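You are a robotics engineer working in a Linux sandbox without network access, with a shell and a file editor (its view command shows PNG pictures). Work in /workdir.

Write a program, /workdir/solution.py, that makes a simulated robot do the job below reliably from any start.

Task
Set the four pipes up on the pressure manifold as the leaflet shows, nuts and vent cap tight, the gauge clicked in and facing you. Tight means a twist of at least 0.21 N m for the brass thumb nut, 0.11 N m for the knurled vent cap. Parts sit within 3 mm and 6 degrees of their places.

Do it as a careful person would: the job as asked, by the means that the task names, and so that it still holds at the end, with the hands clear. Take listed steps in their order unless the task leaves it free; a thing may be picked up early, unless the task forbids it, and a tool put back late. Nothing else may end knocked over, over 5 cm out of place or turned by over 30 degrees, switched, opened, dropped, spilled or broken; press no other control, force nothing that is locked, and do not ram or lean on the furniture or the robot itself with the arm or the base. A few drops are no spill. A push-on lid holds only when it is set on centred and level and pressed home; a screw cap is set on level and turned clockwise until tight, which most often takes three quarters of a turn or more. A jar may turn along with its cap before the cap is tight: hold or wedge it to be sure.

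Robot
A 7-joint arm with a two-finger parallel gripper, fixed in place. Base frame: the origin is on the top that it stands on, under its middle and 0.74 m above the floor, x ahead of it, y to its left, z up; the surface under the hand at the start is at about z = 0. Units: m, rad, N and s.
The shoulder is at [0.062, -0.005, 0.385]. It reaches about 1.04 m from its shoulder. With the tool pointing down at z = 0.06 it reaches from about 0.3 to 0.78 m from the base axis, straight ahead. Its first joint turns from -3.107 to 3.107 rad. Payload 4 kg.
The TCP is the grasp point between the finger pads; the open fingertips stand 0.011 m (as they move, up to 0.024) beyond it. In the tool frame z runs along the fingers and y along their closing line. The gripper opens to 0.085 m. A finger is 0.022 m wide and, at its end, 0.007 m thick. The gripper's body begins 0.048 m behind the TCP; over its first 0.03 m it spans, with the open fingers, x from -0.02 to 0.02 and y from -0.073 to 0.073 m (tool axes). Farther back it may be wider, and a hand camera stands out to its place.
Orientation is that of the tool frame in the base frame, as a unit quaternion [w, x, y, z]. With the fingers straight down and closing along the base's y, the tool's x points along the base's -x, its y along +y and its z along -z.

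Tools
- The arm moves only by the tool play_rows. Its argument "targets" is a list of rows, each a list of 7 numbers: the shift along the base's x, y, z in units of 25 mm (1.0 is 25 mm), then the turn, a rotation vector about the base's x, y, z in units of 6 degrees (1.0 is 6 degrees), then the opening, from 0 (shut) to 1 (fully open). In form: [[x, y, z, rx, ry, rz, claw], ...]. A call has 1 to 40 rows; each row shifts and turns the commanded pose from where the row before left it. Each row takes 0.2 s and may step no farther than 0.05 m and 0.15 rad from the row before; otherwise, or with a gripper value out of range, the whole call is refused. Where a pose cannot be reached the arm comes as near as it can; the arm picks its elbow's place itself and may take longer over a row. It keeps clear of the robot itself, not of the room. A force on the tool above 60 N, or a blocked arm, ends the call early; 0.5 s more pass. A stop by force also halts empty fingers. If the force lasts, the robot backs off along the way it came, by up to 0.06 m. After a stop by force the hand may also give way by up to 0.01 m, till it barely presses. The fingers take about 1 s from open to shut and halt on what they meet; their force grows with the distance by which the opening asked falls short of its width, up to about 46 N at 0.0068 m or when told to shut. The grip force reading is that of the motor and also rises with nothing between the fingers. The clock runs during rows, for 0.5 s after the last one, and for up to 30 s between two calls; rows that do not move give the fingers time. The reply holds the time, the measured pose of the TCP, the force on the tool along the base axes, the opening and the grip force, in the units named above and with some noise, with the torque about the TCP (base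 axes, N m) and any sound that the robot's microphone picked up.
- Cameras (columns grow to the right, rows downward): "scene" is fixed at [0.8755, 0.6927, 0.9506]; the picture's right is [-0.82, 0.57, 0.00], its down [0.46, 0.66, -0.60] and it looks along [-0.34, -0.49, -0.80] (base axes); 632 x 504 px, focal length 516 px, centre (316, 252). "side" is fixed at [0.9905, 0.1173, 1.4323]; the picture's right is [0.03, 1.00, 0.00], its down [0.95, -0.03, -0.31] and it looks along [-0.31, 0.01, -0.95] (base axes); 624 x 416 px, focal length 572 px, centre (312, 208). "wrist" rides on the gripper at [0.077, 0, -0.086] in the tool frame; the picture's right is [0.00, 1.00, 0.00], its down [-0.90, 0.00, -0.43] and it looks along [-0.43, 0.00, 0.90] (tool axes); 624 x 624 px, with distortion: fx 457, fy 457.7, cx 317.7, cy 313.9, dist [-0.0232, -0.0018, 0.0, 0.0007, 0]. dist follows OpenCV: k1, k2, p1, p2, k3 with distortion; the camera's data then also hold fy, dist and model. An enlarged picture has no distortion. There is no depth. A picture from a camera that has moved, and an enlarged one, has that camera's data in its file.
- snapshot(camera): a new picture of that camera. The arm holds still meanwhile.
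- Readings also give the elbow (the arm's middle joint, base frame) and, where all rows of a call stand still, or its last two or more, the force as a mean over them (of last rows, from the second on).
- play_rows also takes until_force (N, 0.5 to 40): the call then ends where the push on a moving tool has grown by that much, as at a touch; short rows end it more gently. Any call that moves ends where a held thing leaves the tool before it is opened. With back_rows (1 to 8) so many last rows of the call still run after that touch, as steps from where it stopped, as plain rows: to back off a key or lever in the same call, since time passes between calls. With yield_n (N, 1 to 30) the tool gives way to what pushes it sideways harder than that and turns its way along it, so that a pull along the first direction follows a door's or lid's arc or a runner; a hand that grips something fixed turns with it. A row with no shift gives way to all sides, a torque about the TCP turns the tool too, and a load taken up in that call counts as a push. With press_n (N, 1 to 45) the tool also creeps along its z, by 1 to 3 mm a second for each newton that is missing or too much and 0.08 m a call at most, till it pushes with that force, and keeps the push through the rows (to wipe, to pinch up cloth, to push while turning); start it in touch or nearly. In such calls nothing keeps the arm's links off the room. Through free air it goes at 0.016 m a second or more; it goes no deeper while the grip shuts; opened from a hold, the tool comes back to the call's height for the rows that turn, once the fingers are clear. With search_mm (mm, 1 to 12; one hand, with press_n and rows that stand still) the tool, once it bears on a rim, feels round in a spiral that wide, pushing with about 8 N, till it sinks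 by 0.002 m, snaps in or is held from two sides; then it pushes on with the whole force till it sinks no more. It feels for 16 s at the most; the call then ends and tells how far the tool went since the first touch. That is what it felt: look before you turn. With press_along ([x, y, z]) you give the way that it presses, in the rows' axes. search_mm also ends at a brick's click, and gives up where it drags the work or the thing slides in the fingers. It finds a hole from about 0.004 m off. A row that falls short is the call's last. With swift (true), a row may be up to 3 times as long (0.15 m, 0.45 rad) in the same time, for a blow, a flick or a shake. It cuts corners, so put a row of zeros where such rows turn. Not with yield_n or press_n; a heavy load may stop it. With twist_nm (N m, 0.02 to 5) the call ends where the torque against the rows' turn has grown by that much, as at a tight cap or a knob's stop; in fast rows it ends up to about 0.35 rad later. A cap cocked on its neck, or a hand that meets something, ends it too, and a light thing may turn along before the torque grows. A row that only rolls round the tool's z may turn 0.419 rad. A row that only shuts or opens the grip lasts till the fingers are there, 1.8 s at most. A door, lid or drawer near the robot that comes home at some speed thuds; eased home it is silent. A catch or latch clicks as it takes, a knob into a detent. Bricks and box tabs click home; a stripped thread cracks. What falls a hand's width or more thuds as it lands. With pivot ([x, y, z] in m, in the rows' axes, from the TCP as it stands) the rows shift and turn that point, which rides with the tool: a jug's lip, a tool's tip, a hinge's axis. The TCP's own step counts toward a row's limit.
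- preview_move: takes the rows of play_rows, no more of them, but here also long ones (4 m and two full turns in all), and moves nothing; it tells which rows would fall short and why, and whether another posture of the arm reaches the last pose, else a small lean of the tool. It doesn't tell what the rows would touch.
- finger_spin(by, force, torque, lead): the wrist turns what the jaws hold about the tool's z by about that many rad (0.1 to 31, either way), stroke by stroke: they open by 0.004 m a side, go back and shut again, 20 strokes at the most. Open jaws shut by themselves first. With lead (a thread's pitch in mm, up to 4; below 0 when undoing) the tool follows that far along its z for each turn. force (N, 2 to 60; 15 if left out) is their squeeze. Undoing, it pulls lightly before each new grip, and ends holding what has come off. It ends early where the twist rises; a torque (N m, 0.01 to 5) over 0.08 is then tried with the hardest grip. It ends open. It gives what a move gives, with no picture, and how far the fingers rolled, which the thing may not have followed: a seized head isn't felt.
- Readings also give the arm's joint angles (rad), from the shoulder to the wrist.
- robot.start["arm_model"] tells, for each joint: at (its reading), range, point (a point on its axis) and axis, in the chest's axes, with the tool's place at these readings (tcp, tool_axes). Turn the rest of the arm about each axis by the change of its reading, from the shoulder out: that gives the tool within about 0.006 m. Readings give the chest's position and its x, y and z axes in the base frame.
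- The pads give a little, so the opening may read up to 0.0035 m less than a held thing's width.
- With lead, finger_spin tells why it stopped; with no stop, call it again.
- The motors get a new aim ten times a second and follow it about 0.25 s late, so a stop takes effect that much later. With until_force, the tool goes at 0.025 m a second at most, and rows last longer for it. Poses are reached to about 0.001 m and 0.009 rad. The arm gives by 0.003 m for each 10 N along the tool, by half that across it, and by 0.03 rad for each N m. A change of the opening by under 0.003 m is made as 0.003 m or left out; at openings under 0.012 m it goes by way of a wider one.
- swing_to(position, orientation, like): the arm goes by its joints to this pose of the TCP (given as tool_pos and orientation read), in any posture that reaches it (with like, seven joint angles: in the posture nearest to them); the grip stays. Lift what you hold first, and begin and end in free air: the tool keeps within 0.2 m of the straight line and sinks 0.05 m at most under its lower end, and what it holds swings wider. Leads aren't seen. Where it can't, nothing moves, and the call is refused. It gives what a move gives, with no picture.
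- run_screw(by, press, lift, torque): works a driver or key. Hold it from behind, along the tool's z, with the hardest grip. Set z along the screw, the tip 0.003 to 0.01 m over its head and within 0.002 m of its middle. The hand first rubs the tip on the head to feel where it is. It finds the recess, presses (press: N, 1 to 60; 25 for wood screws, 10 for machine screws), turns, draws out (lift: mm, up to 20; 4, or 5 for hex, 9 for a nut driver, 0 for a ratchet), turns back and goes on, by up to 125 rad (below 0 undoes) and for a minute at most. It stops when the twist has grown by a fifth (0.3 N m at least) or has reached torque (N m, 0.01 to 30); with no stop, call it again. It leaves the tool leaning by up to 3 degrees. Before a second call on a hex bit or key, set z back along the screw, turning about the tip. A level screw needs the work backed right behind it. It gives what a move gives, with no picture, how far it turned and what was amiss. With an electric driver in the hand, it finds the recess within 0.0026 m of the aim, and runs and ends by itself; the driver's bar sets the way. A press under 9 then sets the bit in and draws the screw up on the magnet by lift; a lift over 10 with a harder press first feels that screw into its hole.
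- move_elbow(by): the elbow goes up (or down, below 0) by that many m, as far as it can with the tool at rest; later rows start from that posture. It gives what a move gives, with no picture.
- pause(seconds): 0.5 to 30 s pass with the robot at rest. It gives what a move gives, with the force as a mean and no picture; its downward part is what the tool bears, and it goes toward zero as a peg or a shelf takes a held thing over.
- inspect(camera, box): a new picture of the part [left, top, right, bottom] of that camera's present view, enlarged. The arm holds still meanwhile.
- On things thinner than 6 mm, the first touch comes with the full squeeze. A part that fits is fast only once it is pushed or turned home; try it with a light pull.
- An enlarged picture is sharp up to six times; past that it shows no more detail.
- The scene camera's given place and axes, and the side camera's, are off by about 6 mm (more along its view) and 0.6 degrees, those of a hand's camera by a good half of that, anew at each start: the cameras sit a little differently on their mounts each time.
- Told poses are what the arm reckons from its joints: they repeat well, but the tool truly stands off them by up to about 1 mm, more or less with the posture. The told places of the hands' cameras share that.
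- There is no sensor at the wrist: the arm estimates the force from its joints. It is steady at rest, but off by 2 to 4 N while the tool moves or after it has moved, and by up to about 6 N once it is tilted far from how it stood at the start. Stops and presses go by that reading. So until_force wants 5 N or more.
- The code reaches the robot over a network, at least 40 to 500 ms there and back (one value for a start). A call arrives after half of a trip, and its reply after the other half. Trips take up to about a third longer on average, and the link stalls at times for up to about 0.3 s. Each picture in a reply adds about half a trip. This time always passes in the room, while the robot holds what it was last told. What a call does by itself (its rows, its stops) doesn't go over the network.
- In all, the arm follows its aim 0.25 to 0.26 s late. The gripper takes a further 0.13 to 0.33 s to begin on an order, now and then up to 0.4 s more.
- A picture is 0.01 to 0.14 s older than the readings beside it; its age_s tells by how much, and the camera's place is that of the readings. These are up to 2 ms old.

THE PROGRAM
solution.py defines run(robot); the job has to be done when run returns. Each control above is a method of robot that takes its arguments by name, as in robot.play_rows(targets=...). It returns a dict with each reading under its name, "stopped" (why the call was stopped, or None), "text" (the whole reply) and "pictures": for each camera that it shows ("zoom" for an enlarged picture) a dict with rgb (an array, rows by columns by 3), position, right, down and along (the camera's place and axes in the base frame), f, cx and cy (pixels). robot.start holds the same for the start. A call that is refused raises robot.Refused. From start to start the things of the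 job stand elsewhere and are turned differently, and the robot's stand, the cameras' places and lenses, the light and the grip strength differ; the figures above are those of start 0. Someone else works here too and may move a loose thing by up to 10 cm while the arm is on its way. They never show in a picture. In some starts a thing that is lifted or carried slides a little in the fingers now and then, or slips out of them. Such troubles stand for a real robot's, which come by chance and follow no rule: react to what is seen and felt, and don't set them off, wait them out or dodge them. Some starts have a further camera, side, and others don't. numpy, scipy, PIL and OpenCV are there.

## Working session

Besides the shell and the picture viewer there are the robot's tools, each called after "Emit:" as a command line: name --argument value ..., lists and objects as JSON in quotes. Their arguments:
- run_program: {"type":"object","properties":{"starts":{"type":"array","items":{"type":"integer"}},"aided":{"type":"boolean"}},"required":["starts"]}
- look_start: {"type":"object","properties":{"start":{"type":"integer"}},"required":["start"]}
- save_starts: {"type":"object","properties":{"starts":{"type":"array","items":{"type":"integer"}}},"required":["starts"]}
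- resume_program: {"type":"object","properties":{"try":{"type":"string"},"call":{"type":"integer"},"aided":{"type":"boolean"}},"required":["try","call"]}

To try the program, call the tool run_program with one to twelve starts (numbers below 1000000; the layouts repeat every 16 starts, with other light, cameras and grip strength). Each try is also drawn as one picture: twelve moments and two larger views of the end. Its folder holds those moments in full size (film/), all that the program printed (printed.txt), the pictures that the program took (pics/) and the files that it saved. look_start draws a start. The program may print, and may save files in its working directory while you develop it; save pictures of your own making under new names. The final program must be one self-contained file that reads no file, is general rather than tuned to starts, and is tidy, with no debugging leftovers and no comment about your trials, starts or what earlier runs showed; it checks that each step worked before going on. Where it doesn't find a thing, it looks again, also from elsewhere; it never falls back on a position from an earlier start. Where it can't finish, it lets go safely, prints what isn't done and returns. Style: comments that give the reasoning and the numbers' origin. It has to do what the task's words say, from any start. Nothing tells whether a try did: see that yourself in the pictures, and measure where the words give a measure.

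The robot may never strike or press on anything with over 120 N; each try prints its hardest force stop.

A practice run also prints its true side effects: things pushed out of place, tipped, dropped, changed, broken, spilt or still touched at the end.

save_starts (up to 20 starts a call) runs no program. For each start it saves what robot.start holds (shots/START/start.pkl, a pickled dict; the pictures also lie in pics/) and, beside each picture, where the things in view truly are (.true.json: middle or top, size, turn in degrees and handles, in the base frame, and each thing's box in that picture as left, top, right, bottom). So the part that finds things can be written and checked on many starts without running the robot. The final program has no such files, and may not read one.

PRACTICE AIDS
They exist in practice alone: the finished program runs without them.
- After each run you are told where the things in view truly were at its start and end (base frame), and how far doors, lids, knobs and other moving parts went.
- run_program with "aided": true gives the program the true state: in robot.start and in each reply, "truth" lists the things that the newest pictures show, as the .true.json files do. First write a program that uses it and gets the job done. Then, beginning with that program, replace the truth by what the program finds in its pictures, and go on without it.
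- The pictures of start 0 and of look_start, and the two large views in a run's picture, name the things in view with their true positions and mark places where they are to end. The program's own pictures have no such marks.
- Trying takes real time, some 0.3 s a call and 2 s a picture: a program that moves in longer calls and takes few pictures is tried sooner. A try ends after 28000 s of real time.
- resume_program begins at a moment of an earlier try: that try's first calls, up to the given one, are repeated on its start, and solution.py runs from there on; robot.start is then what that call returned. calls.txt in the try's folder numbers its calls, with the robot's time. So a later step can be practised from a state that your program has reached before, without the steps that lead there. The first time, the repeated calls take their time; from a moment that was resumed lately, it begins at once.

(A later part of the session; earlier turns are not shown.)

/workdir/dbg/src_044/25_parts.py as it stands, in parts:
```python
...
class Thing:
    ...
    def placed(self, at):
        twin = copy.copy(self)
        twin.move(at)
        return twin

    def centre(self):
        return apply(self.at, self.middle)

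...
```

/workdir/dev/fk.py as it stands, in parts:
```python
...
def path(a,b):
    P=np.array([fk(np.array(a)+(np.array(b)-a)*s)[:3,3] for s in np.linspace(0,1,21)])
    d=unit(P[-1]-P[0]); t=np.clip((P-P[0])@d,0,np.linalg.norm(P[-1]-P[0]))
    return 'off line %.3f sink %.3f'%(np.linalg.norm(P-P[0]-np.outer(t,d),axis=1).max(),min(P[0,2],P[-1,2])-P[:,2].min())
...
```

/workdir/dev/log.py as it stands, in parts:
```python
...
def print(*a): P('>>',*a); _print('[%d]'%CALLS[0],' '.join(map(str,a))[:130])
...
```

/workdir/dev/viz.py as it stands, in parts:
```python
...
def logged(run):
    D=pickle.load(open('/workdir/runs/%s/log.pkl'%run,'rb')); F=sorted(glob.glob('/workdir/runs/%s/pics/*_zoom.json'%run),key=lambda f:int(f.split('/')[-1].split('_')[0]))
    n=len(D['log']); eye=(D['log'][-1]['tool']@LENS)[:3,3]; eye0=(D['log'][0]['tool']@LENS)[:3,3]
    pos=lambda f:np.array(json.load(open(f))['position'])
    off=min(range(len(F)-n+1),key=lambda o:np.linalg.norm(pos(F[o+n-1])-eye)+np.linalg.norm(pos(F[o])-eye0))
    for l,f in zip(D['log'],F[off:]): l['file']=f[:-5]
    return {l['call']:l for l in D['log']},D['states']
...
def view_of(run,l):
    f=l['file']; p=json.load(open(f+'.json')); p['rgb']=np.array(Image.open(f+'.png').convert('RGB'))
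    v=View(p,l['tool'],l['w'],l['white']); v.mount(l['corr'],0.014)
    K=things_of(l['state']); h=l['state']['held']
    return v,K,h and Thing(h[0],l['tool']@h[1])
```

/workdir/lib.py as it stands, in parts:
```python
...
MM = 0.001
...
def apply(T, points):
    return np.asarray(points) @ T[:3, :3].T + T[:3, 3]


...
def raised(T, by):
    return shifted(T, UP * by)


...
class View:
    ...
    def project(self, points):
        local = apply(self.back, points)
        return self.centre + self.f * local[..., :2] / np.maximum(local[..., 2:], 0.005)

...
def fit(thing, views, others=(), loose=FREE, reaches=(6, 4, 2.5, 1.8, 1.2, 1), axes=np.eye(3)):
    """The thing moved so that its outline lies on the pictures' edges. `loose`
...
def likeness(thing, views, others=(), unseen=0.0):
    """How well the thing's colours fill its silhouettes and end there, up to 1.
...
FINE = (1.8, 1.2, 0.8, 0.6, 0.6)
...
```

```bash
cd /workdir && cat src/50_bench.py src/60_hands.py
```

```text
# ---------------------------------------------------------------------------
# The bench: what is where, and getting about over it
# ---------------------------------------------------------------------------

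PARTS = {"yoke": 1, "gauge": 1, **{pipe: 1 for pipe in PIPES}, "stopper": 4, "nut": 2, "gasket": 4, "cap": 1}
# The leaflet, the tallest thing, ends at 0.27 m.
SURVEY_HEIGHT = 0.36
# A pipe on a tray ends at 0.1 m; passing over that clears one that was moved unseen, too.
TRAVEL_FLOOR = 0.12
# The other parts end below 0.05 m. Once the pipes are up, a part is carried no higher than need be.
CARRY_FLOOR = 0.07
# The stages of a fit (mm) for a thing whose place is known to a millimetre or two.
FINE = (1.8, 1.2, 0.8, 0.6, 0.6)
# A force that surely is a touch: the arm's estimate is off by up to 6 N in motion.
BUMP = 12


class Bench:
    def __init__(self, robot):
        self.arm = Arm(robot)
        self.things = []
        self.held = None  # a Thing, posed in the tool's frame
        self.table = None  # points known to lie on the table
        self.correction = np.eye(4)
        self.whole = View(robot.start["pictures"]["wrist"], self.arm.tool, self.arm.width)

    def all(self, kind):
        return [thing for thing in self.things if thing.kind == kind]

    def one(self, kind):
        return self.all(kind)[0]

    def without(self, *some):
        return [thing for thing in self.things if thing not in some]

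    def in_hand(self):
        """The held thing, posed in the base frame."""
        return self.held.placed(self.arm.tool @ self.held.at)

    def outline(self, width):
        """Points all over the hand and what it holds, in the tool's frame."""
        points = hand_points(round(width, 3))
        if self.held:
            points = np.vstack([points] + [apply(self.held.at, solid.edges(np.ones(3))[0]) for solid in self.held.solids])
        return points

    # -- Moving ---------------------------------------------------------------

    def route(self, to, floor):
        """Rows that swing the hand round to a pose, or to a point over it, rising over what is in the way."""
        a, b = self.arm.polar(), to_polar(to)
        stride = 0.025 if self.held else 0.04
        way = np.linalg.norm([b[0] - a[0], (b[1] - a[1]) * max(a[0], b[0]), b[2] - a[2]])
        turning = abs(b[1] - a[1] + b[5] - a[5]) + np.linalg.norm(b[3:5] - a[3:5])
        shares = np.linspace(0, 1, int(max(way / stride, turning / 0.125)) + 2)
        path = [from_polar(a + (b - a) * share) for share in shares]
        terrain = Terrain(self.things)
        points = self.outline(self.arm.width)
        rises = np.array([terrain.shortfall(tool, points, floor) for tool in path])
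        # The arm cuts corners by about a row, so each rise holds for the next rows too.
        rises = np.maximum(ndimage.maximum_filter1d(rises, 3), 0)
        rises = (rises - 0.7 * stride * np.abs(np.subtract.outer(*[np.arange(len(path))] * 2))).max(axis=1)
        path = [raised(tool, rise) for tool, rise in zip(path, rises)]
        rows = blend(self.arm.aim, path[0], stride) + path[:1]
        for start, end in zip(path, path[1:]):
            rows += blend(start, end, 0.049, 0.14)
        return rows + path[-1:]

    def travel(self, to, opening=None, floor=TRAVEL_FLOOR):
        """Goes to a pose by way of free air, and feels its way down the last stretch."""
        if self.arm.wound() and np.linalg.norm(to - self.arm.aim) > 0.2:
            self.unwind()
        if self.held and all(thing.seated for thing in self.things if thing.kind in PIPES):
            floor = CARRY_FLOOR
        rows = self.route(to, floor)
        if not self.arm.reaches(rows + [to]):
            self.arm.call("move_elbow", by=0.3)
            if not self.arm.reaches(rows + [to]):
                raise Trouble("the arm doesn't reach")
        # Empty fingers change their opening, but only once they have risen.
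        late = len(rows) if self.held or opening is None else len(rows) - min(len(rows) // 2, 6)
        self.check(self.arm.follow(rows, [self.arm.opening] * late + [opening] * (len(rows) - late)))
        self.arm.square_up()
        if self.arm.aim[2, 3] - to[2, 3] > 5 * MM:
            self.check(self.arm.line(to, until_force=BUMP))

    def unwind(self):
        """High up and nearly straight, the wrist can go back to its usual bend while the hand moves little."""
        _, azimuth, _, _, _, roll = self.arm.polar()
        self.arm.follow(self.route(from_polar([0.63, azimuth, 0.44, 0, -0.79, roll]), 0.3))
        if self.arm.wound():
            self.arm.swing([azimuth, 0.35, 0, 1.6, 0, 0.5, 0])

    @staticmethod
    def check(stopped):
        if stopped:
            raise Trouble(f"the arm stopped: {stopped}")

    # -- Taking pictures ------------------------------------------------------

    def snap(self, thing=None, margin=0.015):
        """The whole picture, or the part round a thing enlarged."""
        low, side = np.zeros(2), self.whole.size.min()
        if thing:
            local = apply(inverse(self.arm.tool @ LENS @ self.correction), thing.centre())
            # Enlarging gains nothing beyond six times.
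            side = int(np.clip(2 * (thing.radius + margin) * self.whole.f / local[2], side / 6, side))
            low = np.clip(self.whole.centre + self.whole.f * local[:2] / local[2] - side / 2, 0, self.whole.size - side)
        reply = self.arm.call("inspect", camera="wrist", box=[int(v) for v in (*low, *(low + side))])
        view = View(reply["pictures"]["zoom"], self.arm.tool, self.arm.width, self.whole.white if thing else None)
        if not thing:
            self.whole = view
        self.mount([view])
        return view

    def mount(self, views):
        """Applies the calibration, and masks the leaflet, whose drawings look like the parts."""
        for view in views:
            view.mount(self.correction, 0.014 if self.things else 0.03)
            for leaflet in self.all("leaflet"):
                view.hide(apply(leaflet.at, leaflet.solids[0].corners()), 0.01 * view.f)

    def viewpoints(self, thing, count, distance):
        """Tool poses that show the thing unhidden and from well apart, for little travel."""
        centre, tools = thing.centre(), []
        for slant, azimuth, roll, far in itertools.product(
                (0.15, 0.45, 0.7), np.radians(np.arange(0, 360, 30)), np.radians(np.arange(-90, 91, 30)), (1, 1.25, 1.6)):
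            along = turn(UP * azimuth) @ turn((0, slant, 0)) @ -UP
            camera = turn_onto(LENS[:3, 2] * (1, -1, -1), turn(-UP * (azimuth + roll)) @ along)
            rot = turn(UP * (azimuth + roll)) @ camera @ DOWN
            tools.append(pose(centre - far * distance * along - rot @ LENS[:3, 3], rot))
        tools, terrain = np.array(tools), Terrain(self.things)
        tools = tools[np.isfinite(terrain.strain(tools)) & (tools[:, 2, 2] < -0.6)]
        tools = tools[[terrain.shortfall(tool, self.outline(FULL_OPEN)[::3], TRAVEL_FLOOR) <= 0 for tool in tools]]
        if not len(tools):
            raise Trouble(f"there is no way to look at the {thing.kind}")
        eyes = tools[:, :3, :3] @ LENS[:3, 3] + tools[:, :3, 3]
        ways, spans = unit(eyes - centre), np.linalg.norm(eyes - centre, axis=1)
        corners = thing.corners()[::len(thing.hull) // 8 + 1]
        tall = [other for other in self.without(thing) if other.corners()[:, 2].max() > centre[2] + 0.01]
        hidden = np.mean([np.isfinite(first_met(tall, corner, unit(eyes - corner))[0]) for corner in corners], axis=0)
        polars = np.array([to_polar(tool) for tool in tools])
        costs = 2 * hidden + 4 * spans + 0.4 * np.arccos(-tools[:, 2, 2]) + 0.5 * (ways[:, 2] > 0.95) + terrain.strain(tools)
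        chosen, roll = [], self.arm.polar()[5]
        for _ in range(count):
            apart = np.arccos(np.clip(ways @ ways[chosen].T, -1, 1)).min(axis=1, initial=0.7)
            chosen.append(np.argmin(costs + 0.1 * np.abs(polars[:, 5] - roll) - 3 * apart))
            roll = polars[chosen[-1], 5]
        return tools[chosen]

    def views_of(self, thing, count=2, distance=0.25, zoom=True):
        """Whole pictures of the thing's place, and enlarged ones."""
        wide, close = [], []
        for tool in self.viewpoints(thing, count, distance):
            self.travel(tool, FULL_OPEN)
            wide.append(self.snap())
            if zoom:
                close.append(self.snap(thing))
        return wide, close

    def sweep(self, again=False):
        """Pictures nearly straight down, from two arcs round the robot. Leaning
        out by 0.445 rad sets the camera upright. A second sweep looks from elsewhere."""
        azimuths = np.arange(-97.5, 98, 15) if again else np.arange(-90, 91, 15)
        if self.arm.polar()[1] > 0:
            azimuths = azimuths[::-1]
        near, far = ((0.5, -0.1), (0.72, -0.6)) if again else ((0.44, -0.25), (0.66, -0.445))
        views = []
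        for (radius, lean), azimuth in [(near, a) for a in azimuths] + [(far, a) for a in azimuths[::-1]]:
            self.travel(from_polar([radius, np.radians(azimuth), SURVEY_HEIGHT, 0, lean, 0]), FULL_OPEN, 0.3)
            views.append(self.snap())
        return views

    @staticmethod
    def evidence(views, centre=None):
        if centre is not None:
            return Evidence(views, centre[:2] - 0.2, centre[:2] + 0.2)
        eyes = np.array([view.eye[:2] for view in views])
        return Evidence(views, eyes.min(axis=0) - 0.3, eyes.max(axis=0) + 0.3)

    # -- Knowing where things are -----------------------------------------------

    def survey(self):
        """Finds everything, and calibrates the camera."""
        self.arm.line(raised(self.arm.aim, max(SURVEY_HEIGHT - self.arm.aim[2, 3], 0)))
        self.arm.square_up()
        self.things, views = [], []
        for again in (False, True):
            views += self.sweep(again)
            if len(self.things) < 2:
                evidence = self.evidence(views)
                self.things = find("manifold", 1, evidence, [], 0.3)
                self.things += find("leaflet", 1, evidence, self.things, 0.2)
                if len(self.things) < 2:
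                    continue
                self.calibrate(views)
            self.mount(views)
            evidence = self.evidence(views)
            for kind, count in PARTS.items():
                self.things += find(kind, count - len(self.all(kind)), evidence, self.things, 0.5)
            if all(len(self.all(kind)) == count for kind, count in PARTS.items()):
                break
        if len(self.things) < 2:
            raise Trouble("the manifold or the leaflet is nowhere to be seen")
        self.find_trays(views)
        self.table = np.vstack([thing.corners()[:, :2] for thing in self.things])

    def calibrate(self, views):
        """Looks at the manifold with the hand rolled and leant in six ways."""
        manifold, near = self.one("manifold"), []
        terrain = Terrain(self.things)
        for roll, lean, height in ((-1.6, 0, 0.3), (-0.8, 0.2, 0.24), (0, -0.3, 0.22), (0.8, 0.2, 0.24), (1.6, 0, 0.3), (0, 0.1, 0.33)):
            tool = from_polar([*to_polar(manifold.at)[:2], height, 0, lean, roll])
            camera = tool @ LENS
            aimed = camera[:3, 3] + camera[:3, 2] * (0.03 - camera[2, 3]) / camera[2, 2]
            tool = shifted(tool, (manifold.at[:3, 3] - aimed) * (1, 1, 0))
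            tool = raised(tool, max(terrain.shortfall(tool, hand_points(FULL_OPEN), 0), 0))
            if np.isfinite(terrain.strain(tool[None])[0]):
                self.travel(tool)
                near.append(self.snap())
        fitted, self.correction = calibrate(near + best_views(views, manifold, 5), manifold, np.eye(4), (6, 4, 3, 2, 1.5, 1, 1, 0.7))
        manifold.move(fitted.at)

    def read_leaflet(self):
        """The pipes in the order of the ports."""
        leaflet = self.one("leaflet")
        wide, _ = self.views_of(Thing("drawing", leaflet.at, [Block((-15, 55, 1), (190, 95, 2), None, SHEET)]), 2, zoom=False)
        for view in wide:
            view.mount(self.correction)
        leaflet.move(fit(leaflet, wide, self.without(leaflet), STANDING).at)
        return read_order(leaflet, wide)

    def find_trays(self, views):
        """The trays are as grey as shadows are, so they are sought from what lies on their pegs."""
        gaskets = np.array([gasket.centre() for gasket in self.all("gasket") if gasket.centre()[2] > 0.015])
        if len(gaskets) > 1:
            row = flat_pose(*gaskets.mean(axis=0), heading(np.linalg.svd(gaskets - gaskets.mean(axis=0))[2][0]))
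            self.things.append(find_tray("gasket tray", row, 75, views, self.things))
        for yoke in self.all("yoke"):
            self.things.append(find_tray("yoke tray", yoke.at, -65, views, self.things))

    def track(self, base, views, slides=(10, 6, 4, 2.5)):
        """Follows the manifold or a tray, which slides at a touch of 2 N. The parts that
        are set up hide much of the manifold, so their edges count too. Returns the fit's support."""
        seated = [part for part in self.things if part.seated and bears(base, part)]
        body, others = base.laden(seated), self.without(base, *seated) + ([self.in_hand()] if self.held else [])
        loose = np.array([MM, MM, 1e-6, 1e-5, 1e-5, 0.003])
        fitted = fit(body, views, others, loose, FINE)
        if fitted.support < 0.6:
            slid = fit(body, views, others, slides[0] * loose, slides + FINE)
            # One picture is easily misread, so it has to speak the more clearly for a jump.
            fitted = slid if slid.support > fitted.support + 0.15 / len(views) else fitted
        self.shift(base, fitted.at)
        return fitted.support

    def shift(self, thing, at):
        """What is on the manifold or a tray goes along with it."""
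        riders = [other for other in self.things if other.kind in PARTS and thing.kind not in PARTS and bears(thing, other)]
        change = at @ inverse(thing.at)
        for other in [thing] + riders:
            other.move(change @ other.at)

    def measure(self, thing, wide, close, also):
        """Fits a loose thing to close views, from its last pose and those in `also`. Returns whether it is there."""
        others = self.without(thing)
        guesses = [thing] + [thing.placed(at) for at in also]
        if thing.kind in ("stopper", "nut", "cap", "gauge"):
            # From afar these look much the same either way up.
            flip = pose(thing.middle) @ pose(rot=turn(np.pi * (UP if thing.kind == "gauge" else np.array([1, 0, 0]))))
            guesses.append(thing.placed(thing.at @ flip @ pose(-thing.middle)))
        for attempt in range(2):
            fits = [fit(fit(guess, wide, others), close, others, reaches=FINE) for guess in guesses]
            for each in fits:
                each.share = likeness(each, close, others)
            best = max(fits, key=lambda each: merit(each) - 0.5 * ramp(sunk(each, others), 2.5 * MM, 4.5 * MM))
            if attempt or (best.support > 0.6 and best.share > 0.5):
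                break
            guesses = fits + find(thing.kind, 1, self.evidence(wide, thing.centre()), others)
        there = best.support > 0.45 and best.share > 0.5
        if there:
            thing.move(raised(best.at, max(sunk(best, others), 0)))
        return there

    def find_near(self, thing):
        """Looks for a thing within 0.2 m of its last place. Returns whether it is there."""
        wide, _ = self.views_of(thing, 4, 0.36, False)
        found = find(thing.kind, 1, self.evidence(wide, thing.centre()), self.without(thing), 0.5)
        if found:
            self.shift(thing, found[0].at)
        return bool(found)

    def seek(self, kind, others):
        """Looks all over the table for one more thing of a kind."""
        for again in (False, True):
            for thing in find(kind, 1, self.evidence(self.sweep(again)), others, 0.5):
                return thing
        raise Lost(f"the {kind} is nowhere to be seen")

    def find_again(self, thing):
        """The sweeps reach past the table's edges, so they aren't made with a part in the hand."""
        if not self.find_near(thing):
            if self.held:
                raise Trouble(f"the {thing.kind} isn't where it was")
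            self.shift(thing, self.seek(thing.kind, self.without(thing)).at)

    def examine(self, thing, also=()):
        """Measures a loose thing from close by, and makes sure of its neighbours."""
        for _ in range(3):
            wide, close = self.views_of(thing)
            centre = thing.centre()
            for base in self.things:
                if base.kind in BASES and bears(base, thing, 0.04):
                    self.track(base, wide)
            there = self.measure(thing, wide, close, also)
            # One that has moved lay at the edge of the enlarged pictures.
            sharp = there and np.linalg.norm(thing.centre() - centre) < 0.015
            for other in self.without(thing):
                near = other.kind in PARTS and np.linalg.norm(other.centre() - centre) < 0.15
                if near and not (other.seated or other.missed) and likeness(other, wide, self.without(other), unseen=1) < 0.35:
                    other.missed = not self.find_near(other)
            if sharp:
                return
            if not there:
                self.find_again(thing)
            also = ()
        raise Trouble(f"the {thing.kind} can't be made out")
# ---------------------------------------------------------------------------
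# Handling: taking parts, and setting them down
# ---------------------------------------------------------------------------

# How far (m and rad, along the tool's axes) a part may sit from where it was gripped.
# The pads keep it square to their closing line, but meet up to 1.5 mm off the middle.
IN_HAND = np.array([2.5 * MM, 2 * MM, 2.5 * MM, 0.02, 0.15, 0.02])
# A force at which a part that is being set down has landed.
LANDED = 7


class Hands(Bench):
    def grips(self, thing):
        """Whether the fingers are shut on the thing. The pads give, so its width reads up to 3.5 mm low."""
        return -3.7 * MM < self.arm.width - width_of(thing.kind) < 2.5 * MM

    def look_again(self, thing):
        """A last look at a thing under the hand, from a posture that shares its errors with the grip."""
        seen = fit(thing, [self.snap(thing)], self.without(thing), np.array([MM, MM, 0.3 * MM, 0.01, 0.01, 0.01]), FINE)
        if seen.support < 0.4:
            raise Trouble(f"the {thing.kind} is no longer where it was")
        thing.move(seen.at)

    def pick(self, thing, way):
        """Grips a thing that has just been examined, and lifts it clear."""
        arm, grip = self.arm, inverse(way.at) @ way.tool
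        back = 0.03 * way_in(way.tool)
        thing.move(way.at)
        self.travel(shifted(way.tool, back + 0.01 * UP), way.opening)
        arm.settle(shifted(way.tool, back + 0.01 * UP), MM)
        self.look_again(thing)
        tool = thing.at @ grip
        arm.line(shifted(tool, back))
        arm.settle(shifted(tool, back))
        self.check(arm.line(tool, 0.003, until_force=BUMP))
        arm.settle(tool, 0.8 * MM)
        if thing.kind == "gasket" and slope(thing)[0] < 0.1:
            # Lying flat, it slips under fingertips that don't rest on the ground. The arm's give keeps that under 8 N.
            arm.line(raised(tool, -2.5 * MM), MM)
        arm.grip(0)
        if not self.grips(thing):
            arm.grip(way.opening)
            raise Trouble(f"the fingers missed the {thing.kind}")
        self.things.remove(thing)
        self.held = thing
        at = inverse(arm.tool) @ thing.at
        thing.move(self.squared(thing.placed(at)))
        self.check(arm.line(shifted(tool, back), 0.006))
        self.look_in_hand()

    @staticmethod
    def squared(thing):
        """The pose in the tool's frame that the shutting pads give to a thing."""
        gauge = thing.kind == "gauge"
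        axis, middle = thing.at[:3, 1 if gauge else 2], apply(thing.at, UP * 0.048 if gauge else thing.middle)
        rot = turn_onto(axis, axis * (1, 0, 1)) @ thing.at[:3, :3]
        if thing.kind == "yoke":
            rot = turn_onto(rot[:, 0], rot[:, 0] * (1, 0, 1)) @ rot
        aside = np.sign(middle[1]) * (18.5 * MM - WALL / 2) if thing.kind == "gasket" else 0
        return pose((middle[0], aside, middle[2]), rot) @ pose(-apply(inverse(thing.at), middle))

    def look_in_hand(self):
        """Measures how the held thing sits in the fingers, where it may have slid."""
        thing, tool = self.in_hand(), self.arm.tool
        if not self.grips(thing):
            raise Trouble(f"the {thing.kind} has left the fingers")
        view, axes = self.snap(thing, 0.01), tool[:3, :3]
        seen = fit(thing, [view], (), IN_HAND, FINE, axes)
        if seen.support < 0.65:
            pivot = tool @ pose(UP * (tip(self.arm.width) - 0.008))
            guesses = [thing.placed(pivot @ pose(np.array([x, 0, z]) * MM, turn((0, lean, 0))) @ inverse(pivot) @ thing.at)
                       for x, z, lean in itertools.product((-5, 0, 5), (-4, 0, 4, 9), (-0.25, 0, 0.25))]
            guesses.sort(key=lambda guess: -likeness(guess, [view]))
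            fits = [fit(guess, [view], (), IN_HAND, (4, 2.5) + FINE, axes) for guess in guesses[:5]]
            seen = max([seen] + fits, key=lambda each: each.support + 0.05 * (each is seen))
        self.held.support = seen.support
        if seen.support > 0.4:
            self.held.move(inverse(tool) @ seen.at)

    def hover(self, at, height):
        """Carries the held thing to a height over a pose and makes sure of the grip. Returns the tool pose for that pose."""
        self.travel(raised(at @ inverse(self.held.at), height))
        self.look_in_hand()
        return at @ inverse(self.held.at)

    def let_go(self, opening, rise=0.04):
        """Opens the fingers and draws them off. Returns the thing, as it was left."""
        arm, thing = self.arm, self.held
        thing.move(self.in_hand().at)
        self.things.append(thing)
        self.held = None
        arm.aim = arm.tool
        arm.grip(opening)
        back = shifted(arm.aim, 0.03 * way_in(arm.aim))
        arm.follow(blend(arm.aim, back, 0.006) + blend(back, raised(back, rise - 0.03), 0.02))
        return thing

    def lower(self, tool, past, short=2.5 * MM):
        """Lowers the held thing till it lands, which may be `past` a tool pose or `short` of it.
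        Where it lands on a rim instead, it feels round for the hole."""
        arm = self.arm
        arm.line(raised(tool, -past), 0.002, until_force=LANDED)
        if arm.tool[2, 3] > tool[2, 3] + 4 * MM and self.grips(self.held):
            arm.follow([arm.aim] * 3, press_n=10, search_mm=4, press_along=[0, 0, -1])
            arm.aim = arm.tool
            if arm.tool[2, 3] > tool[2, 3] + short:
                raise Trouble(f"the {self.held.kind} met something on its way down")
        if not self.grips(self.held):
            raise Trouble(f"the {self.held.kind} has left the fingers")

    def put_down(self, way):
        """Sets the held thing down at a station."""
        arm, entry = self.arm, STEM * (self.held.kind == "gauge" and tilt_of(way.at) < 0.1)
        tool = self.hover(way.at, entry + 0.015)
        if entry:
            tray = self.one("yoke tray")
            before = tray.at
            self.track(tray, [self.snap(), self.snap(self.held.placed(way.at), 0.02)])
            tool = tray.at @ inverse(before) @ tool
        arm.line(raised(tool, entry + 4 * MM))
        arm.settle(raised(tool, entry + 4 * MM))
        self.lower(tool, 0.7 * MM)
        self.let_go(way.opening)

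    def set_aside(self):
        """Gets rid of the held thing, in whatever grip it is. Where the fingertips stand out below it, it has to fall a little."""
        for drop in np.array([0, 4, 10]) * MM:
            stops = stations(self.held, inverse(self.held.at)[None], self.things, self.table, drop)
            best = min(stops, key=lambda stop: stop.costs[0], default=None)
            if best and np.isfinite(best.costs[0]):
                return self.put_down(best.way(0))
        # In this grip it can't stand, so it is laid down just as the upright hand holds it.
        for x, y, floor in clearings(self.held, self.things, self.table, 1):
            tool = from_polar([*to_polar(flat_pose(x, y, 0))[:2], 0.2, 0, 0, 0])
            self.travel(tool)
            self.arm.line(raised(tool, floor - 0.2), 0.005, until_force=LANDED)
            return self.let_go(min(self.arm.width + 0.014, FULL_OPEN))
        raise Trouble(f"there is nowhere to put the {self.held.kind}")

    def make_room(self, thing):
        """Moves the nearest loose part that can be gripped away from a thing that can't."""
        def gap(other):
            return cKDTree(other.corners()).query(thing.corners())[0].min()

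        for other in sorted((other for other in self.without(thing) if other.kind in PARTS), key=gap):
            if gap(other) < 0.08 and not other.seated and other.kind != "gasket":
                self.examine(other)
                move = plan(other, None, self.without(other), self.table)
                if move:
                    self.pick(other, move[0])
                    return self.put_down(move[1])
        raise Trouble(f"there is no room to grip the {thing.kind}")

    def fetch(self, thing, goal):
        """Takes a thing that has just been examined in a grip that suits its goal."""
        for _ in range(5):
            move = plan(thing, goal, self.without(thing), self.table)
            if move:
                take, leave, at_goal = move
                self.pick(thing, take)
                if at_goal:
                    return
                self.put_down(leave)
            else:
                self.make_room(thing)
            self.examine(thing)
        raise Trouble(f"the {thing.kind} won't come into a grip that suits")

    def recover(self):
        """After trouble: backs off upward, and takes note of a part that has left the fingers."""
        arm = self.arm
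        arm.aim = arm.tool
        if self.held and not self.grips(self.held):
            thing, self.held = self.held, None
            fallen = thing.placed(arm.tool @ thing.at)
            thing.move(resting(thing, fallen.at[:3, :3], *fallen.centre()[:2], 0).at)
            self.things.append(thing)
        arm.line(raised(arm.aim, 0.04), 0.008, until_force=40)
```

```bash
cd /workdir && cat dev/log.py dev/moves.py dev/see2.py; ls runs | tail -14
```

```text
# ---- dev logging ----
import pickle,time
LOG=[]; MOVES=[]; CALLS=[0]
import resource; T0=time.time()
DEV=open('dev.txt','w'); _print=print
def P(*a): _print('[%d %.0fs]'%(CALLS[0],CLOCK[0]),*a,file=DEV,flush=True)
def print(*a): P('>>',*a); _print('[%d]'%CALLS[0],' '.join(map(str,a))[:130])
CLOCK=[0]; TRUTH={}
def mm(v,d=1): return np.round(np.asarray(v)*1e3,d).tolist()
def dg(v,d=1): return np.round(np.degrees(v),d).tolist()
def instrument(b,first=0):
    CALLS[0]=first
    call=b.arm.call
    def call2(name,**k):
        r=call(name,**k); CALLS[0]+=1; CLOCK[0]=r.get('clock',CLOCK[0])
        MOVES.append((CALLS[0],name,b.arm.tool,b.arm.width,b.arm.force,b.arm.torque,b.arm.joints,{x:y for x,y in k.items() if x!='targets'},len(k.get('targets',[]))))
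        if r.get('truth'): TRUTH['now']=r['truth']; watch(b,r['truth'])
        if r.get('stopped') and not (QUIET[0] and 'torque grew' in r['stopped']): P('  STOP',r['stopped'].replace('stopped in ','').replace('the force on the tool changed by as much as was asked','force').replace('the torque grew by the amount asked','twist').split(';')[0][:90],'F',np.round(b.arm.force,1).tolist())
        snd=r.get('sound') or r.get('sounds') or r.get('heard')
        if snd: P('  SOUND',[(k,v) for k,v in r.items() if v is snd]); b.arm.heard+='' if r.get('heard') else str(snd)
        return r
    b.arm.call=call2
    snap=b.snap
    def snap2(*a,**k):
        v=snap(*a,**k); LOG.append(dict(call=CALLS[0],tool=v.tool,w=v.width,white=v.white,q=b.arm.joints,corr=b.correction,state=state(b))); return v
    b.snap=snap2
def state(b): return dict(things=[(t.kind,t.at,t.seated) for t in b.things],held=b.held and (b.held.kind,b.held.at),corr=b.correction,table=b.table is not None and cv2.convexHull(np.float32(b.table))[:,0],white=b.whole.white,opening=b.arm.opening,aim=b.arm.aim)
STATES={}
def checkpoint(b,name):
    STATES[CALLS[0]]=state(b); P('==',name,'(real %.0f cpu %.0f rss %d)'%(time.time()-T0,time.process_time(),resource.getrusage(0).ru_maxrss/1024))
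def restore(b,st):
    b.things=[]
    for k,a,s in st['things']: t=Thing(k,np.array(a)); t.seated=s; b.things.append(t)
    b.held=st['held'] and Thing(st['held'][0],np.array(st['held'][1])); b.correction=np.array(st['corr']); b.table=np.array(st['table']); b.whole.white=np.float32(st['white']); b.arm.opening=st['opening']; b.arm.aim=np.array(st['aim'])
def save(): pickle.dump(dict(log=LOG,states=STATES,moves=MOVES),open('log.pkl','wb'))
def err(t):
    tt=[x for x in TRUTH.get('now') or [] if t.kind.split()[0] in x['name']]
    if not tt: return ''
    x=min(tt,key=lambda x:np.linalg.norm(x['centre']-t.centre())); return 'err %s tilt %s'%(mm(t.centre()-x['centre']),x.get('tilt'))
def wrap_method(cls,name,after):
    f=getattr(cls,name)
    def g(self,*a,**k):
        r=f(self,*a,**k); after(self,r,*a); return r
    setattr(cls,name,g)
_fit=fit; LASTFIT=[None]
def fit(*a,**k):
    r=_fit(*a,**k); LASTFIT[0]=r; return r
wrap_method(Bench,'examine',lambda b,r,t,*a:P('examined',t.kind,mm(t.centre()),'tilt',dg(tilt_of(t.at)),err(t)))
wrap_method(Bench,'find_near',lambda b,r,t:P('FIND NEAR',r,t.kind,mm(t.centre()),'tilt',dg(tilt_of(t.at)),err(t)))
wrap_method(Bench,'seek',lambda b,t,*a:P('SOUGHT',t.kind,mm(t.centre()),'tilt',dg(tilt_of(t.at)),err(t)))
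wrap_method(Job,'review',lambda b,r:P('reviewed; undone',[s.name for s in b.undone() if s.part]))
_measure=Bench.measure
def measure(b,t,*a):
    r=_measure(b,t,*a)
    if not r: P('  NOT THERE',t.kind,mm(t.centre()),err(t))
    return r
Bench.measure=measure
WATCH={}
def watch(b,r):
    # reports loose things whose true place jumps while they are not in the hand
    for x in r:
        k=x['name']; c=np.array(x['centre']); old=WATCH.setdefault(k,[])
        if not any(np.linalg.norm(c-o)<0.006 for o in old):
            if SURVEYED[0] and np.linalg.norm(c-b.arm.tool[:3,3])>0.06 and not (b.held and b.held.kind.split()[0] in k): P('  TRUTH new place',k,mm(c,0),'tilt',x.get('tilt'))
            old.append(c)
SURVEYED=[False]
_lih=Hands.look_in_hand
def lih(self):
    a=self.held.placed(self.held.at); _lih(self); h=self.held
    P('  in hand',h.kind,'w',mm(self.arm.width),'moved',mm(h.centre()-a.centre()),dg(turn_of(h.at[:3,:3]@a.at[:3,:3].T)),'sup %.2f'%h.support)
Hands.look_in_hand=lih
_track=Bench.track
def track(self,t,v,*k):
    a=t.at; r=_track(self,t,v,*k)
    if t.kind=='manifold' or np.abs(t.at-a).max()>0.002: P('  track',t.kind,mm((t.at-a)[:2,3]),dg(wrap(heading(t.at[:3,0])-heading(a[:3,0])),2),'sup %.2f'%r)
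    return r
Bench.track=track
_plan=plan
def plan(t,*a):
    r=_plan(t,*a)
    P('  plan',t.kind,r and 'lean %.0f gap %.1f > lean %.0f %s'%(180-dg(tilt_of(r[0].tool)),(r[0].opening-width_of(t.kind))*500,180-dg(tilt_of(r[1].tool)),'goal' if r[2] else 'station %s tilt %.0f'%(mm(r[1].at[:3,3],0),dg(tilt_of(r[1].at))))); return r
def begin(robot):
    if RESUME:
        st=dict(robot.pause(seconds=0.5)); st['pictures']=robot.snapshot(camera='wrist')['pictures']; st['arm_model']={'at': [0.40771, 0.60755, 0.90984, 1.53659, -0.4962, 1.24267, -2.56459], 'range': [[-3.05433, 3.05433], [-2.19911, 2.19911], [-3.05433, 3.05433], [0.03491, 2.53073], [-3.05433, 3.05433], [-2.04204, 2.04204], [-3.05433, 3.05433]], 'point': [[0.06, 0.0, -0.1283], [0.0621, -0.0049, 0.0], [0.1749, 0.0368, 0.1728], [0.2874, 0.0897, 0.3426], [0.455, -0.0128, 0.2726], [0.5391, -0.0674, 0.2385], [0.5392, -0.0672, 0.0711]], 'axis': [[0.0, 0.0, 1.0], [-0.3965, 0.918, 0.0], [-0.524, -0.2263, -0.8211], [0.3516, 0.8206, -0.4506], [-0.7932, 0.5168, 0.3221], [0.5459, 0.8378, 0.0002], [-0.0002, -0.0001, 1.0]], 'slides': [False, False, False, False, False, False, False], 'tcp': [0.5392, -0.0672, -0.071], 'tool_axes': [[-1.0, 0.0005, -0.0002], [0.0005, 1.0, 0.0001], [0.0002, 0.0001, -1.0]]}; robot.start=st
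    b=Job(robot); instrument(b,RESUME[0]+2 if RESUME else 0)
    if RESUME: restore(b,RESUME[1])
    return b
def _wrung(b,t,part,*a):
    m=[m for m in MOVES if 'twist_nm' in m[7]][-1]
    if t is not None or VERBOSE[0]: P('   stroke',t and round(t,2),'T',np.round(m[5],2).tolist(),'F',np.round(m[4],1).tolist(),'w',mm(m[3]),'z',mm(m[2][2,3]))
wrap_method(Job,'wring',_wrung)
def _sighted(b,s,part,place):
    if part.kind in THREADS: P('  sight',part.kind,s and (mm(b.offset(s,place)[:2]),'sup %.2f'%s.support,err(s)))
wrap_method(Job,'sight',_sighted)
wrap_method(Job,'hanging',lambda b,r,g,place:P('  hanging',mm(b.offset(g,place)[:2]),'tilt',dg(b.offset(g,place)[2]),err(g)))
wrap_method(Bench,'unwind',lambda b,r:P('  UNWOUND',np.round(b.arm.joints,2).tolist()))
wrap_method(Job,'push',lambda b,r,g,p:P('  pushed, opening',mm(p.opening)))
VERBOSE=[False]; QUIET=[False]
_confirm=Job.confirm
def confirm(b,part,place):
    try: _confirm(b,part,place)
    finally:
        s=LASTFIT[0]; a,o,t=b.offset(s,place); P('  confirm',part.kind,'aside',mm(a),'over',mm(o),'turned',dg(t),'sup %.2f'%s.support,err(s))
Job.confirm=confirm
ORDER=list(PIPES)
_assemble=Job.assemble
def assemble(b,step):
    _assemble(b,step); step.part.move(b.nearest(step.part,step.place)); step.part.seated=True; checkpoint(b,step.name); save()
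Job.assemble=assemble
_recover=Job.recover
def recover(b):
    P('RECOVER held',b.held and b.held.kind,'w',mm(b.arm.width),'tool',mm(b.arm.tool[:3,3],0)); _recover(b)
Job.recover=recover
def prepare(b):
    if not RESUME:
        b.prepare(); P('found',len(b.things),[s.kind for s in b.steps[4:8]]==ORDER,'manifold z',mm(b.one('manifold').at[2,3]))
        for t in b.things:
            if 'tray' in t.kind or t.kind=='manifold':
                o=[c for k,v in WATCH.items() if t.kind.split()[-1] in k for c in v]
                if o: P('  ',t.kind,'off',mm(min(np.linalg.norm((c-t.centre())[:2]) for c in o)),'sup %.2f'%getattr(t,'support',0))
        checkpoint(b,'survey')
    else:
        b.steps=leaflet_steps(ORDER)
        for s in b.steps:
            for t in b.all(s.kind):
                if t.seated and b.offset(t,s.place)[0]<0.01: s.part=t; s.fastened=True
    SURVEYED[0]=True
def verdict(b):
    T=TRUTH.get('now') or []; m=[x for x in T if 'manifold' in x['name']]
    if not m: return
    M=b.one('manifold').at.copy(); M[:2,3]=m[0]['centre'][:2]; M[2,3]=0; out=[]
    for s in b.steps:
        g=apply(M@s.place,Thing(s.kind,np.eye(4)).middle); tt=[x for x in T if s.kind.split()[0] in x['name'] and np.linalg.norm(x['centre']-g)<0.02]
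        if tt: d=tt[0]['centre']-g; out.append('%s %.1f/%.1f/%s'%(s.kind[:3],1e3*np.hypot(*d[:2]),1e3*d[2],tt[0].get('tilt')))
    P('TRUE aside/over/tilt',' '.join(out))
def phantoms(b):
    for name,kind,place in steps(ORDER)[:15]:
        t=Thing(kind,b.goal(place)); t.seated=True; b.things.append(t)
def Z(b,tool): return 'dz %.1f dxy %s F %s T %s w %.1f'%((b.arm.tool[2,3]-tool[2,3])*1e3,mm((b.arm.tool-tool)[:2,3]),np.round(b.arm.force,1).tolist(),np.round(b.arm.torque,2).tolist(),b.arm.width*1e3)
import sys; sys.path[:0]=['/workdir','/workdir/dev']
from viz import *
D=pickle.load(open('/workdir/runs/%s/log.pkl'%sys.argv[1],'rb'))
for m in D['moves']:
    if int(sys.argv[2])<=m[0]<=int(sys.argv[3]) and m[1]!='inspect':
        p=to_polar(m[2]); print(m[0],m[1][:7],np.round(m[2][:3,3]*1e3,1).tolist(),'lean %.2f %.2f roll %.2f'%tuple(p[3:]),'w %.1f'%(m[3]*1e3),'F',np.round(m[4],1).tolist(),'q' ,np.round(m[6],2).tolist() if len(sys.argv)>4 else '',*m[7].values(),'n',m[8])
# see2.py cols width RUN:call ... : logged pictures of several runs with the outlines known at the time
import sys; sys.path[:0]=['/workdir','/workdir/dev']
from viz import *
ims=[]; C={}
for a in sys.argv[3:]:
    run,c=a.split(':'); run=run.replace('_','_start'); L=C.setdefault(run,None) or logged(run)[0]; C[run]=L
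    c=min(L,key=lambda k:abs(k-int(c))); v,K,h=view_of(run,L[c]); K=[t for t in K if t.kind!='leaflet']+([h] if h else [])
    im=draw(v,[t for t in K if v.sees(t.corners()).any()],K); cv2.putText(im,'%s:%d'%(a.split(':')[0],c),(8,28),0,0.9,(0,255,255),2); ims.append(im)
mont(ims,'/workdir/dbg/a.png',int(sys.argv[1]),int(sys.argv[2]))
043_start31
043_start7
044_start50
044_start51
044_start52
044_start53
044_start54
044_start55
044_start58
044_start59
044_start61
044_start62
044_start63
044_start64
```

```bash
cd /workdir && cat > dev/glare.py <<'E'
import sys; sys.path[:0]=['/workdir','/workdir/dev']
from viz import *
for run,c in (('044_start59',851),('044_start59',871),('044_start62',837),('044_start62',859)):
    L=logged(run)[0]; c=min(L,key=lambda k:abs(k-c)); v,K,h=view_of(run,L[c])
    M=[t for t in K if t.kind=='manifold'][0]
    part=min([t for t in K if t.kind=='nut'],key=lambda t:np.linalg.norm(t.centre()-v.tool[:3,3])); others=[t for t in K if t is not part]
    loose = np.array([MM, MM, 2 * MM, 0.03, 0.03, 0.05])
    S=[fit(part.placed(raised(part.at,z*MM)),[v],others,loose,(3,)+FINE) for z in (0,3,6,9)]
    s=max(S,key=lambda s:s.support)
    top=apply(s.at,np.array([[.008,0,.0175],[0,.008,.0175],[-.008,0,.0175]])); u=np.round(v.project(top)).astype(int)
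    print(run,c,'sup',round(s.support,2),'like',round(likeness(s,[v],others),2),'z',s.centre()[2].round(4),'white',v.white,[v.rgb[y,x].tolist() for x,y in u])
E
python dev/glare.py; python dev/see2.py 4 1400 044_59:851 044_59:871 044_62:837 044_62:859; sed -n 1,200p src/25_parts.py
```

```text
044_start59 851 sup 0.87 like 0.01 z 0.1536 white [172. 170. 165.] [[244, 239, 186], [244, 237, 157], [244, 240, 178]]
044_start59 871 sup 0.87 like 0.09 z 0.1528 white [175. 173. 168.] [[254, 251, 189], [255, 247, 159], [255, 251, 181]]
044_start62 837 sup 0.9 like -0.66 z 0.1541 white [238. 233. 219.] [[255, 255, 230], [255, 255, 255], [255, 255, 240]]
044_start62 859 sup 0.9 like -0.47 z 0.154 white [223. 218. 205.] [[251, 250, 207], [255, 255, 240], [253, 253, 217]]
# ---------------------------------------------------------------------------
# The things of the job. All sizes are in mm, measured in close pictures.
# ---------------------------------------------------------------------------

def spot(x, y=0.0, z=0.0):
    return pose(np.array([x, y, z]) * MM)


def rod(radius, low, high, colour=None, at=None):
    return Lathe([(0, low), (radius, low), (radius, high), (0, high)], colour, at)


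def mouth(radius, z, at=None):
    """The dark opening of a bore."""
    return Lathe([(0, z), (radius, z)], "hole", at)


# The manifold's x runs from port 1 to port 4. Its front, with the numbers,
# the gauge socket and the vent, is at -y.
PORTS = [spot(x, 24) for x in (-75, -25, 25, 75)]
STUDS = [spot(x, 24) for x in (-118, 118)]
SOCKET, VENT = spot(-105, -34), spot(105, -34)
PIPES = {"blue pipe": "blue", "green pipe": "green", "black pipe": "black", "yellow pipe": "gold"}

# The leaflet is an A3 sheet that slopes at 59 degrees, faces -y and has its
# foot on the x axis. It is known by coloured patches of its drawings.
SHEET = pose(rot=turn((np.radians(59), 0, 0)))
DRAWN_PIPES = [SHEET @ spot(u, v) for u, v in ((-5, 80), (12.6, 77), (30, 74), (48, 71))]
PEGS = [spot(x, 75) for x in (-105, -35, 35, 105)]
HOLDER = spot(-100, 32)
# The length of the gauge's stem below its hexagon.
STEM = 14 * MM
BASES = ("gasket tray", "yoke tray", "manifold")

SOLIDS = {
    "leaflet": [Block((-212, 0, -6), (212, 312, -0.2), None, SHEET), Block((-212, 0, 0), (212, 215, 4)),
                Block((100, 71, 0), (181, 85, 0.2), "blue", SHEET),
                Block((-42, -5, 0), (42, 5, 0.2), "blue", SHEET @ flat_pose(0.023, 0.096, 0, -0.19))]
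    + [rod(r, 0, 0.2, colour, SHEET @ spot(u, v)) for r, colour, u, v in (
        (6.5, "gold", 92, 78), (6.5, "gold", 188, 78), (5.5, "red", 183, 55), (5.5, "red", 51, 50))],
    "gasket tray": [Block((-145, -115, 0), (145, 115, 8), "grey")]
    + [Lathe([(0, 8), (15, 8), (15, 20), (12, 20), (12, 24), (0, 24)], None, at) for at in PEGS]
    + [rod(11.5, 8, 22, None, spot(x, -75)) for x in (-105, -35, 35, 105)],
    "yoke tray": [Block((-145, -105, 0), (145, 105, 8), "grey"), Block((-135, -85, 8), (135, -45, 19.5)),
                  rod(10.3, 8, 26, None, HOLDER), mouth(5.7, 26.1, HOLDER)]
    + [rod(4, 8, 22, None, spot(x, 32)) for x in (-27, 39, 105)],
    "manifold": [Block((-135, -55, 0), (135, 55, 20), "steel")]
    + [Lathe([(0, 20), (12.5, 20), (12.5, 35), (10.5, 40), (0, 40)], "gold", at) for at in PORTS]
    + [mouth(3, 40.1, at) for at in PORTS] + [rod(4, 20, 154, "steel", at) for at in STUDS]
    + [rod(10.5, 20, 38, "gold", SOCKET), Lathe([(0, 20), (9, 20), (9, 30), (4, 30), (4, 41), (0, 41)], "gold", VENT)],
    "gasket": [Lathe([(13, 0), (18.5, 0), (18.5, 3), (13, 3), (13, 0)], "red")],
    "stopper": [Lathe([(0, 0), (11, 0), (12.7, 3), (12.7, 12), (18, 12), (18, 25), (17.1, 26), (4, 26), (4, 36), (2, 39),
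                       (0, 39)], "gold")],
    "yoke": [Block((-131, -17, 0), (131, 17, 10), "blue")] + [mouth(6, 10.1, spot(x)) for x in (-118, -75, -25, 25, 75, 118)],
    "nut": [Lathe([(0, 0), (9, 0), (9, 5), (14, 5), (14.8, 6), (14.8, 15), (14, 16), (0, 16)], "gold"),
            mouth(4.25, 16.1), mouth(4.25, -0.1)],
    "cap": [Lathe([(0, 0), (13, 0), (13.8, 1), (13.6, 17), (11, 20), (0, 20)], "red"), mouth(4.5, -0.1)],
    # The gauge stands on the tip of its stem, with its dial towards -y.
    "gauge": [Lathe([(0, -10), (22, -10), (24, -8), (24, 10), (0, 10)], "black", pose((0, 0, 0.048), turn((np.pi / 2, 0, 0)))),
              Lathe([(0, 10.1), (22, 10.1)], "dial", pose((0, 0, 0.048), turn((np.pi / 2, 0, 0)))),
              Lathe([(0, 0), (4, 0), (5, 1.2), (5, 14), (7.2, 14), (7.2, 24), (0, 24)], "gold")],
}
# Seen end on, only the far opening of its bore tells how a pipe leans.
SOLIDS.update({pipe: [Lathe([(12.8, 0.7), (13.5, 0), (16, 0), (16, 90), (13.5, 90), (12.8, 89.3)], colour),
                      Lathe([(12.8, 89.3), (12.8, 0.7)], "hole")] for pipe, colour in PIPES.items()})


class Thing:
    """A body of known shape at a pose."""

    def __init__(self, kind, at, solids=None):
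        self.kind, self.at = kind, at
        self.solids = solids or SOLIDS[kind]
        self.hull = np.vstack([solid.corners() for solid in self.solids])
        self.middle = (self.hull.min(axis=0) + self.hull.max(axis=0)) / 2
        self.radius = np.linalg.norm(self.hull - self.middle, axis=1).max()
        # Bores, bare steel and the dial have edges, but no colour to be found by.
        self.colours = sorted(set(colours_of(self.solids)) - {"", "hole", "steel", "dial"})
        self.grids = {}
        self.seated = self.missed = False

    def move(self, at):
        # Rounding errors would grow from product to product if the axes weren't set square each time.
        u, _, v = np.linalg.svd(at[:3, :3])
        self.at, self.grids = pose(at[:3, 3], u @ v), {}

    def placed(self, at):
        twin = copy.copy(self)
        twin.move(at)
        return twin

    def centre(self):
        return apply(self.at, self.middle)

    def corners(self):
        return apply(self.at, self.hull)

    def only(self, colour):
        """The thing's solids of one colour."""
        return Thing(self.kind, self.at, [solid for solid in self.solids if solid.colour == colour])

    def laden(self, parts):
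        """The thing and some parts on it, as one body."""
        solids = list(self.solids)
        for part in parts:
            for solid in map(copy.copy, part.solids):
                solid.at = inverse(self.at) @ part.at @ solid.at
                solid.back = inverse(solid.at)
                solids.append(solid)
        return Thing(self.kind, self.at, solids)

    def depths(self, eye, rays):
        """Depth along each ray (columns) to each solid (rows)."""
        eye, rays = apply(inverse(self.at), eye), rays @ self.at[:3, :3]
        return np.array([solid.hit(eye, rays) for solid in self.solids])

    def columns(self, step):
        """The grid cells that the thing covers: x and y, and the heights of its
        top and its underside there. A pipe counts as solid."""
        if step in self.grids:
            return self.grids[step]
        corners = self.corners()
        low, high = np.floor(corners.min(axis=0) / step), np.ceil(corners.max(axis=0) / step)
        xy = step * np.mgrid[low[0]:high[0] + 1, low[1]:high[1] + 1].reshape(2, -1).T
        ends, body = [], Thing(self.kind, self.at, [rod(16, 0, 90)]) if self.kind in PIPES else self
        for z in (-50.0, 50.0):
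            eye = np.r_[self.centre()[:2], z]
            depths = body.depths(eye, unit(np.c_[xy, 0 * xy[:, 0]] - eye))
            ends.append(z - np.sign(z) * depths.min(axis=0))
        met = np.isfinite(ends).all(axis=0)
        self.grids[step] = xy[met], ends[1][met], ends[0][met]
        return self.grids[step]


def bears(base, part, margin=0.0):
    """Whether a part lies over the manifold or a tray, or within a margin of it."""
    return (np.abs(apply(inverse(base.at), part.centre()))[:2] < base.hull.max(axis=0)[:2] + margin).all()


def sunk(part, others):
    """How deep a pose puts a part into the table, a tray or the manifold's block."""
    corners = part.corners()
    floor = np.zeros(len(corners))
    for base in others:
        if base.kind in BASES:
            slab = base.solids[0].high
            floor[(np.abs(apply(inverse(base.at), corners))[:, :2] < slab[:2] - 4 * MM).all(axis=1)] = slab[2]
    return (floor - corners[:, 2]).max()


def colours_of(solids):
    return np.array([solid.colour or "" for solid in solids])


def first_met(things, eye, rays):
    """Depth and colour of what each ray meets first among the things."""
    depth, colour = np.full(len(rays), np.inf), np.full(len(rays), "", "U8")
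    for thing in things:
        way = thing.centre() - eye
        near = np.flatnonzero(way @ way - (rays @ way) ** 2 < thing.radius ** 2)
        if len(near):
            depths = thing.depths(eye, rays[near])
            nearer = depths.min(axis=0) < depth[near]
            depth[near[nearer]] = depths.min(axis=0)[nearer]
            colour[near[nearer]] = colours_of(thing.solids)[depths.argmin(axis=0)][nearer]
    return depth, colour
```

View /workdir/dbg/a.png

```text
read_image /workdir/dbg/a.png failed: ret.returncode=1, ret.stderr=b'convert: the picture is 5600x1400 pixels; each side may be at most 4096\n'
```

```bash
cd /workdir && python dev/see2.py 4 400 044_59:851 044_59:871 044_62:837 044_62:859
```

```text
(no output)
```

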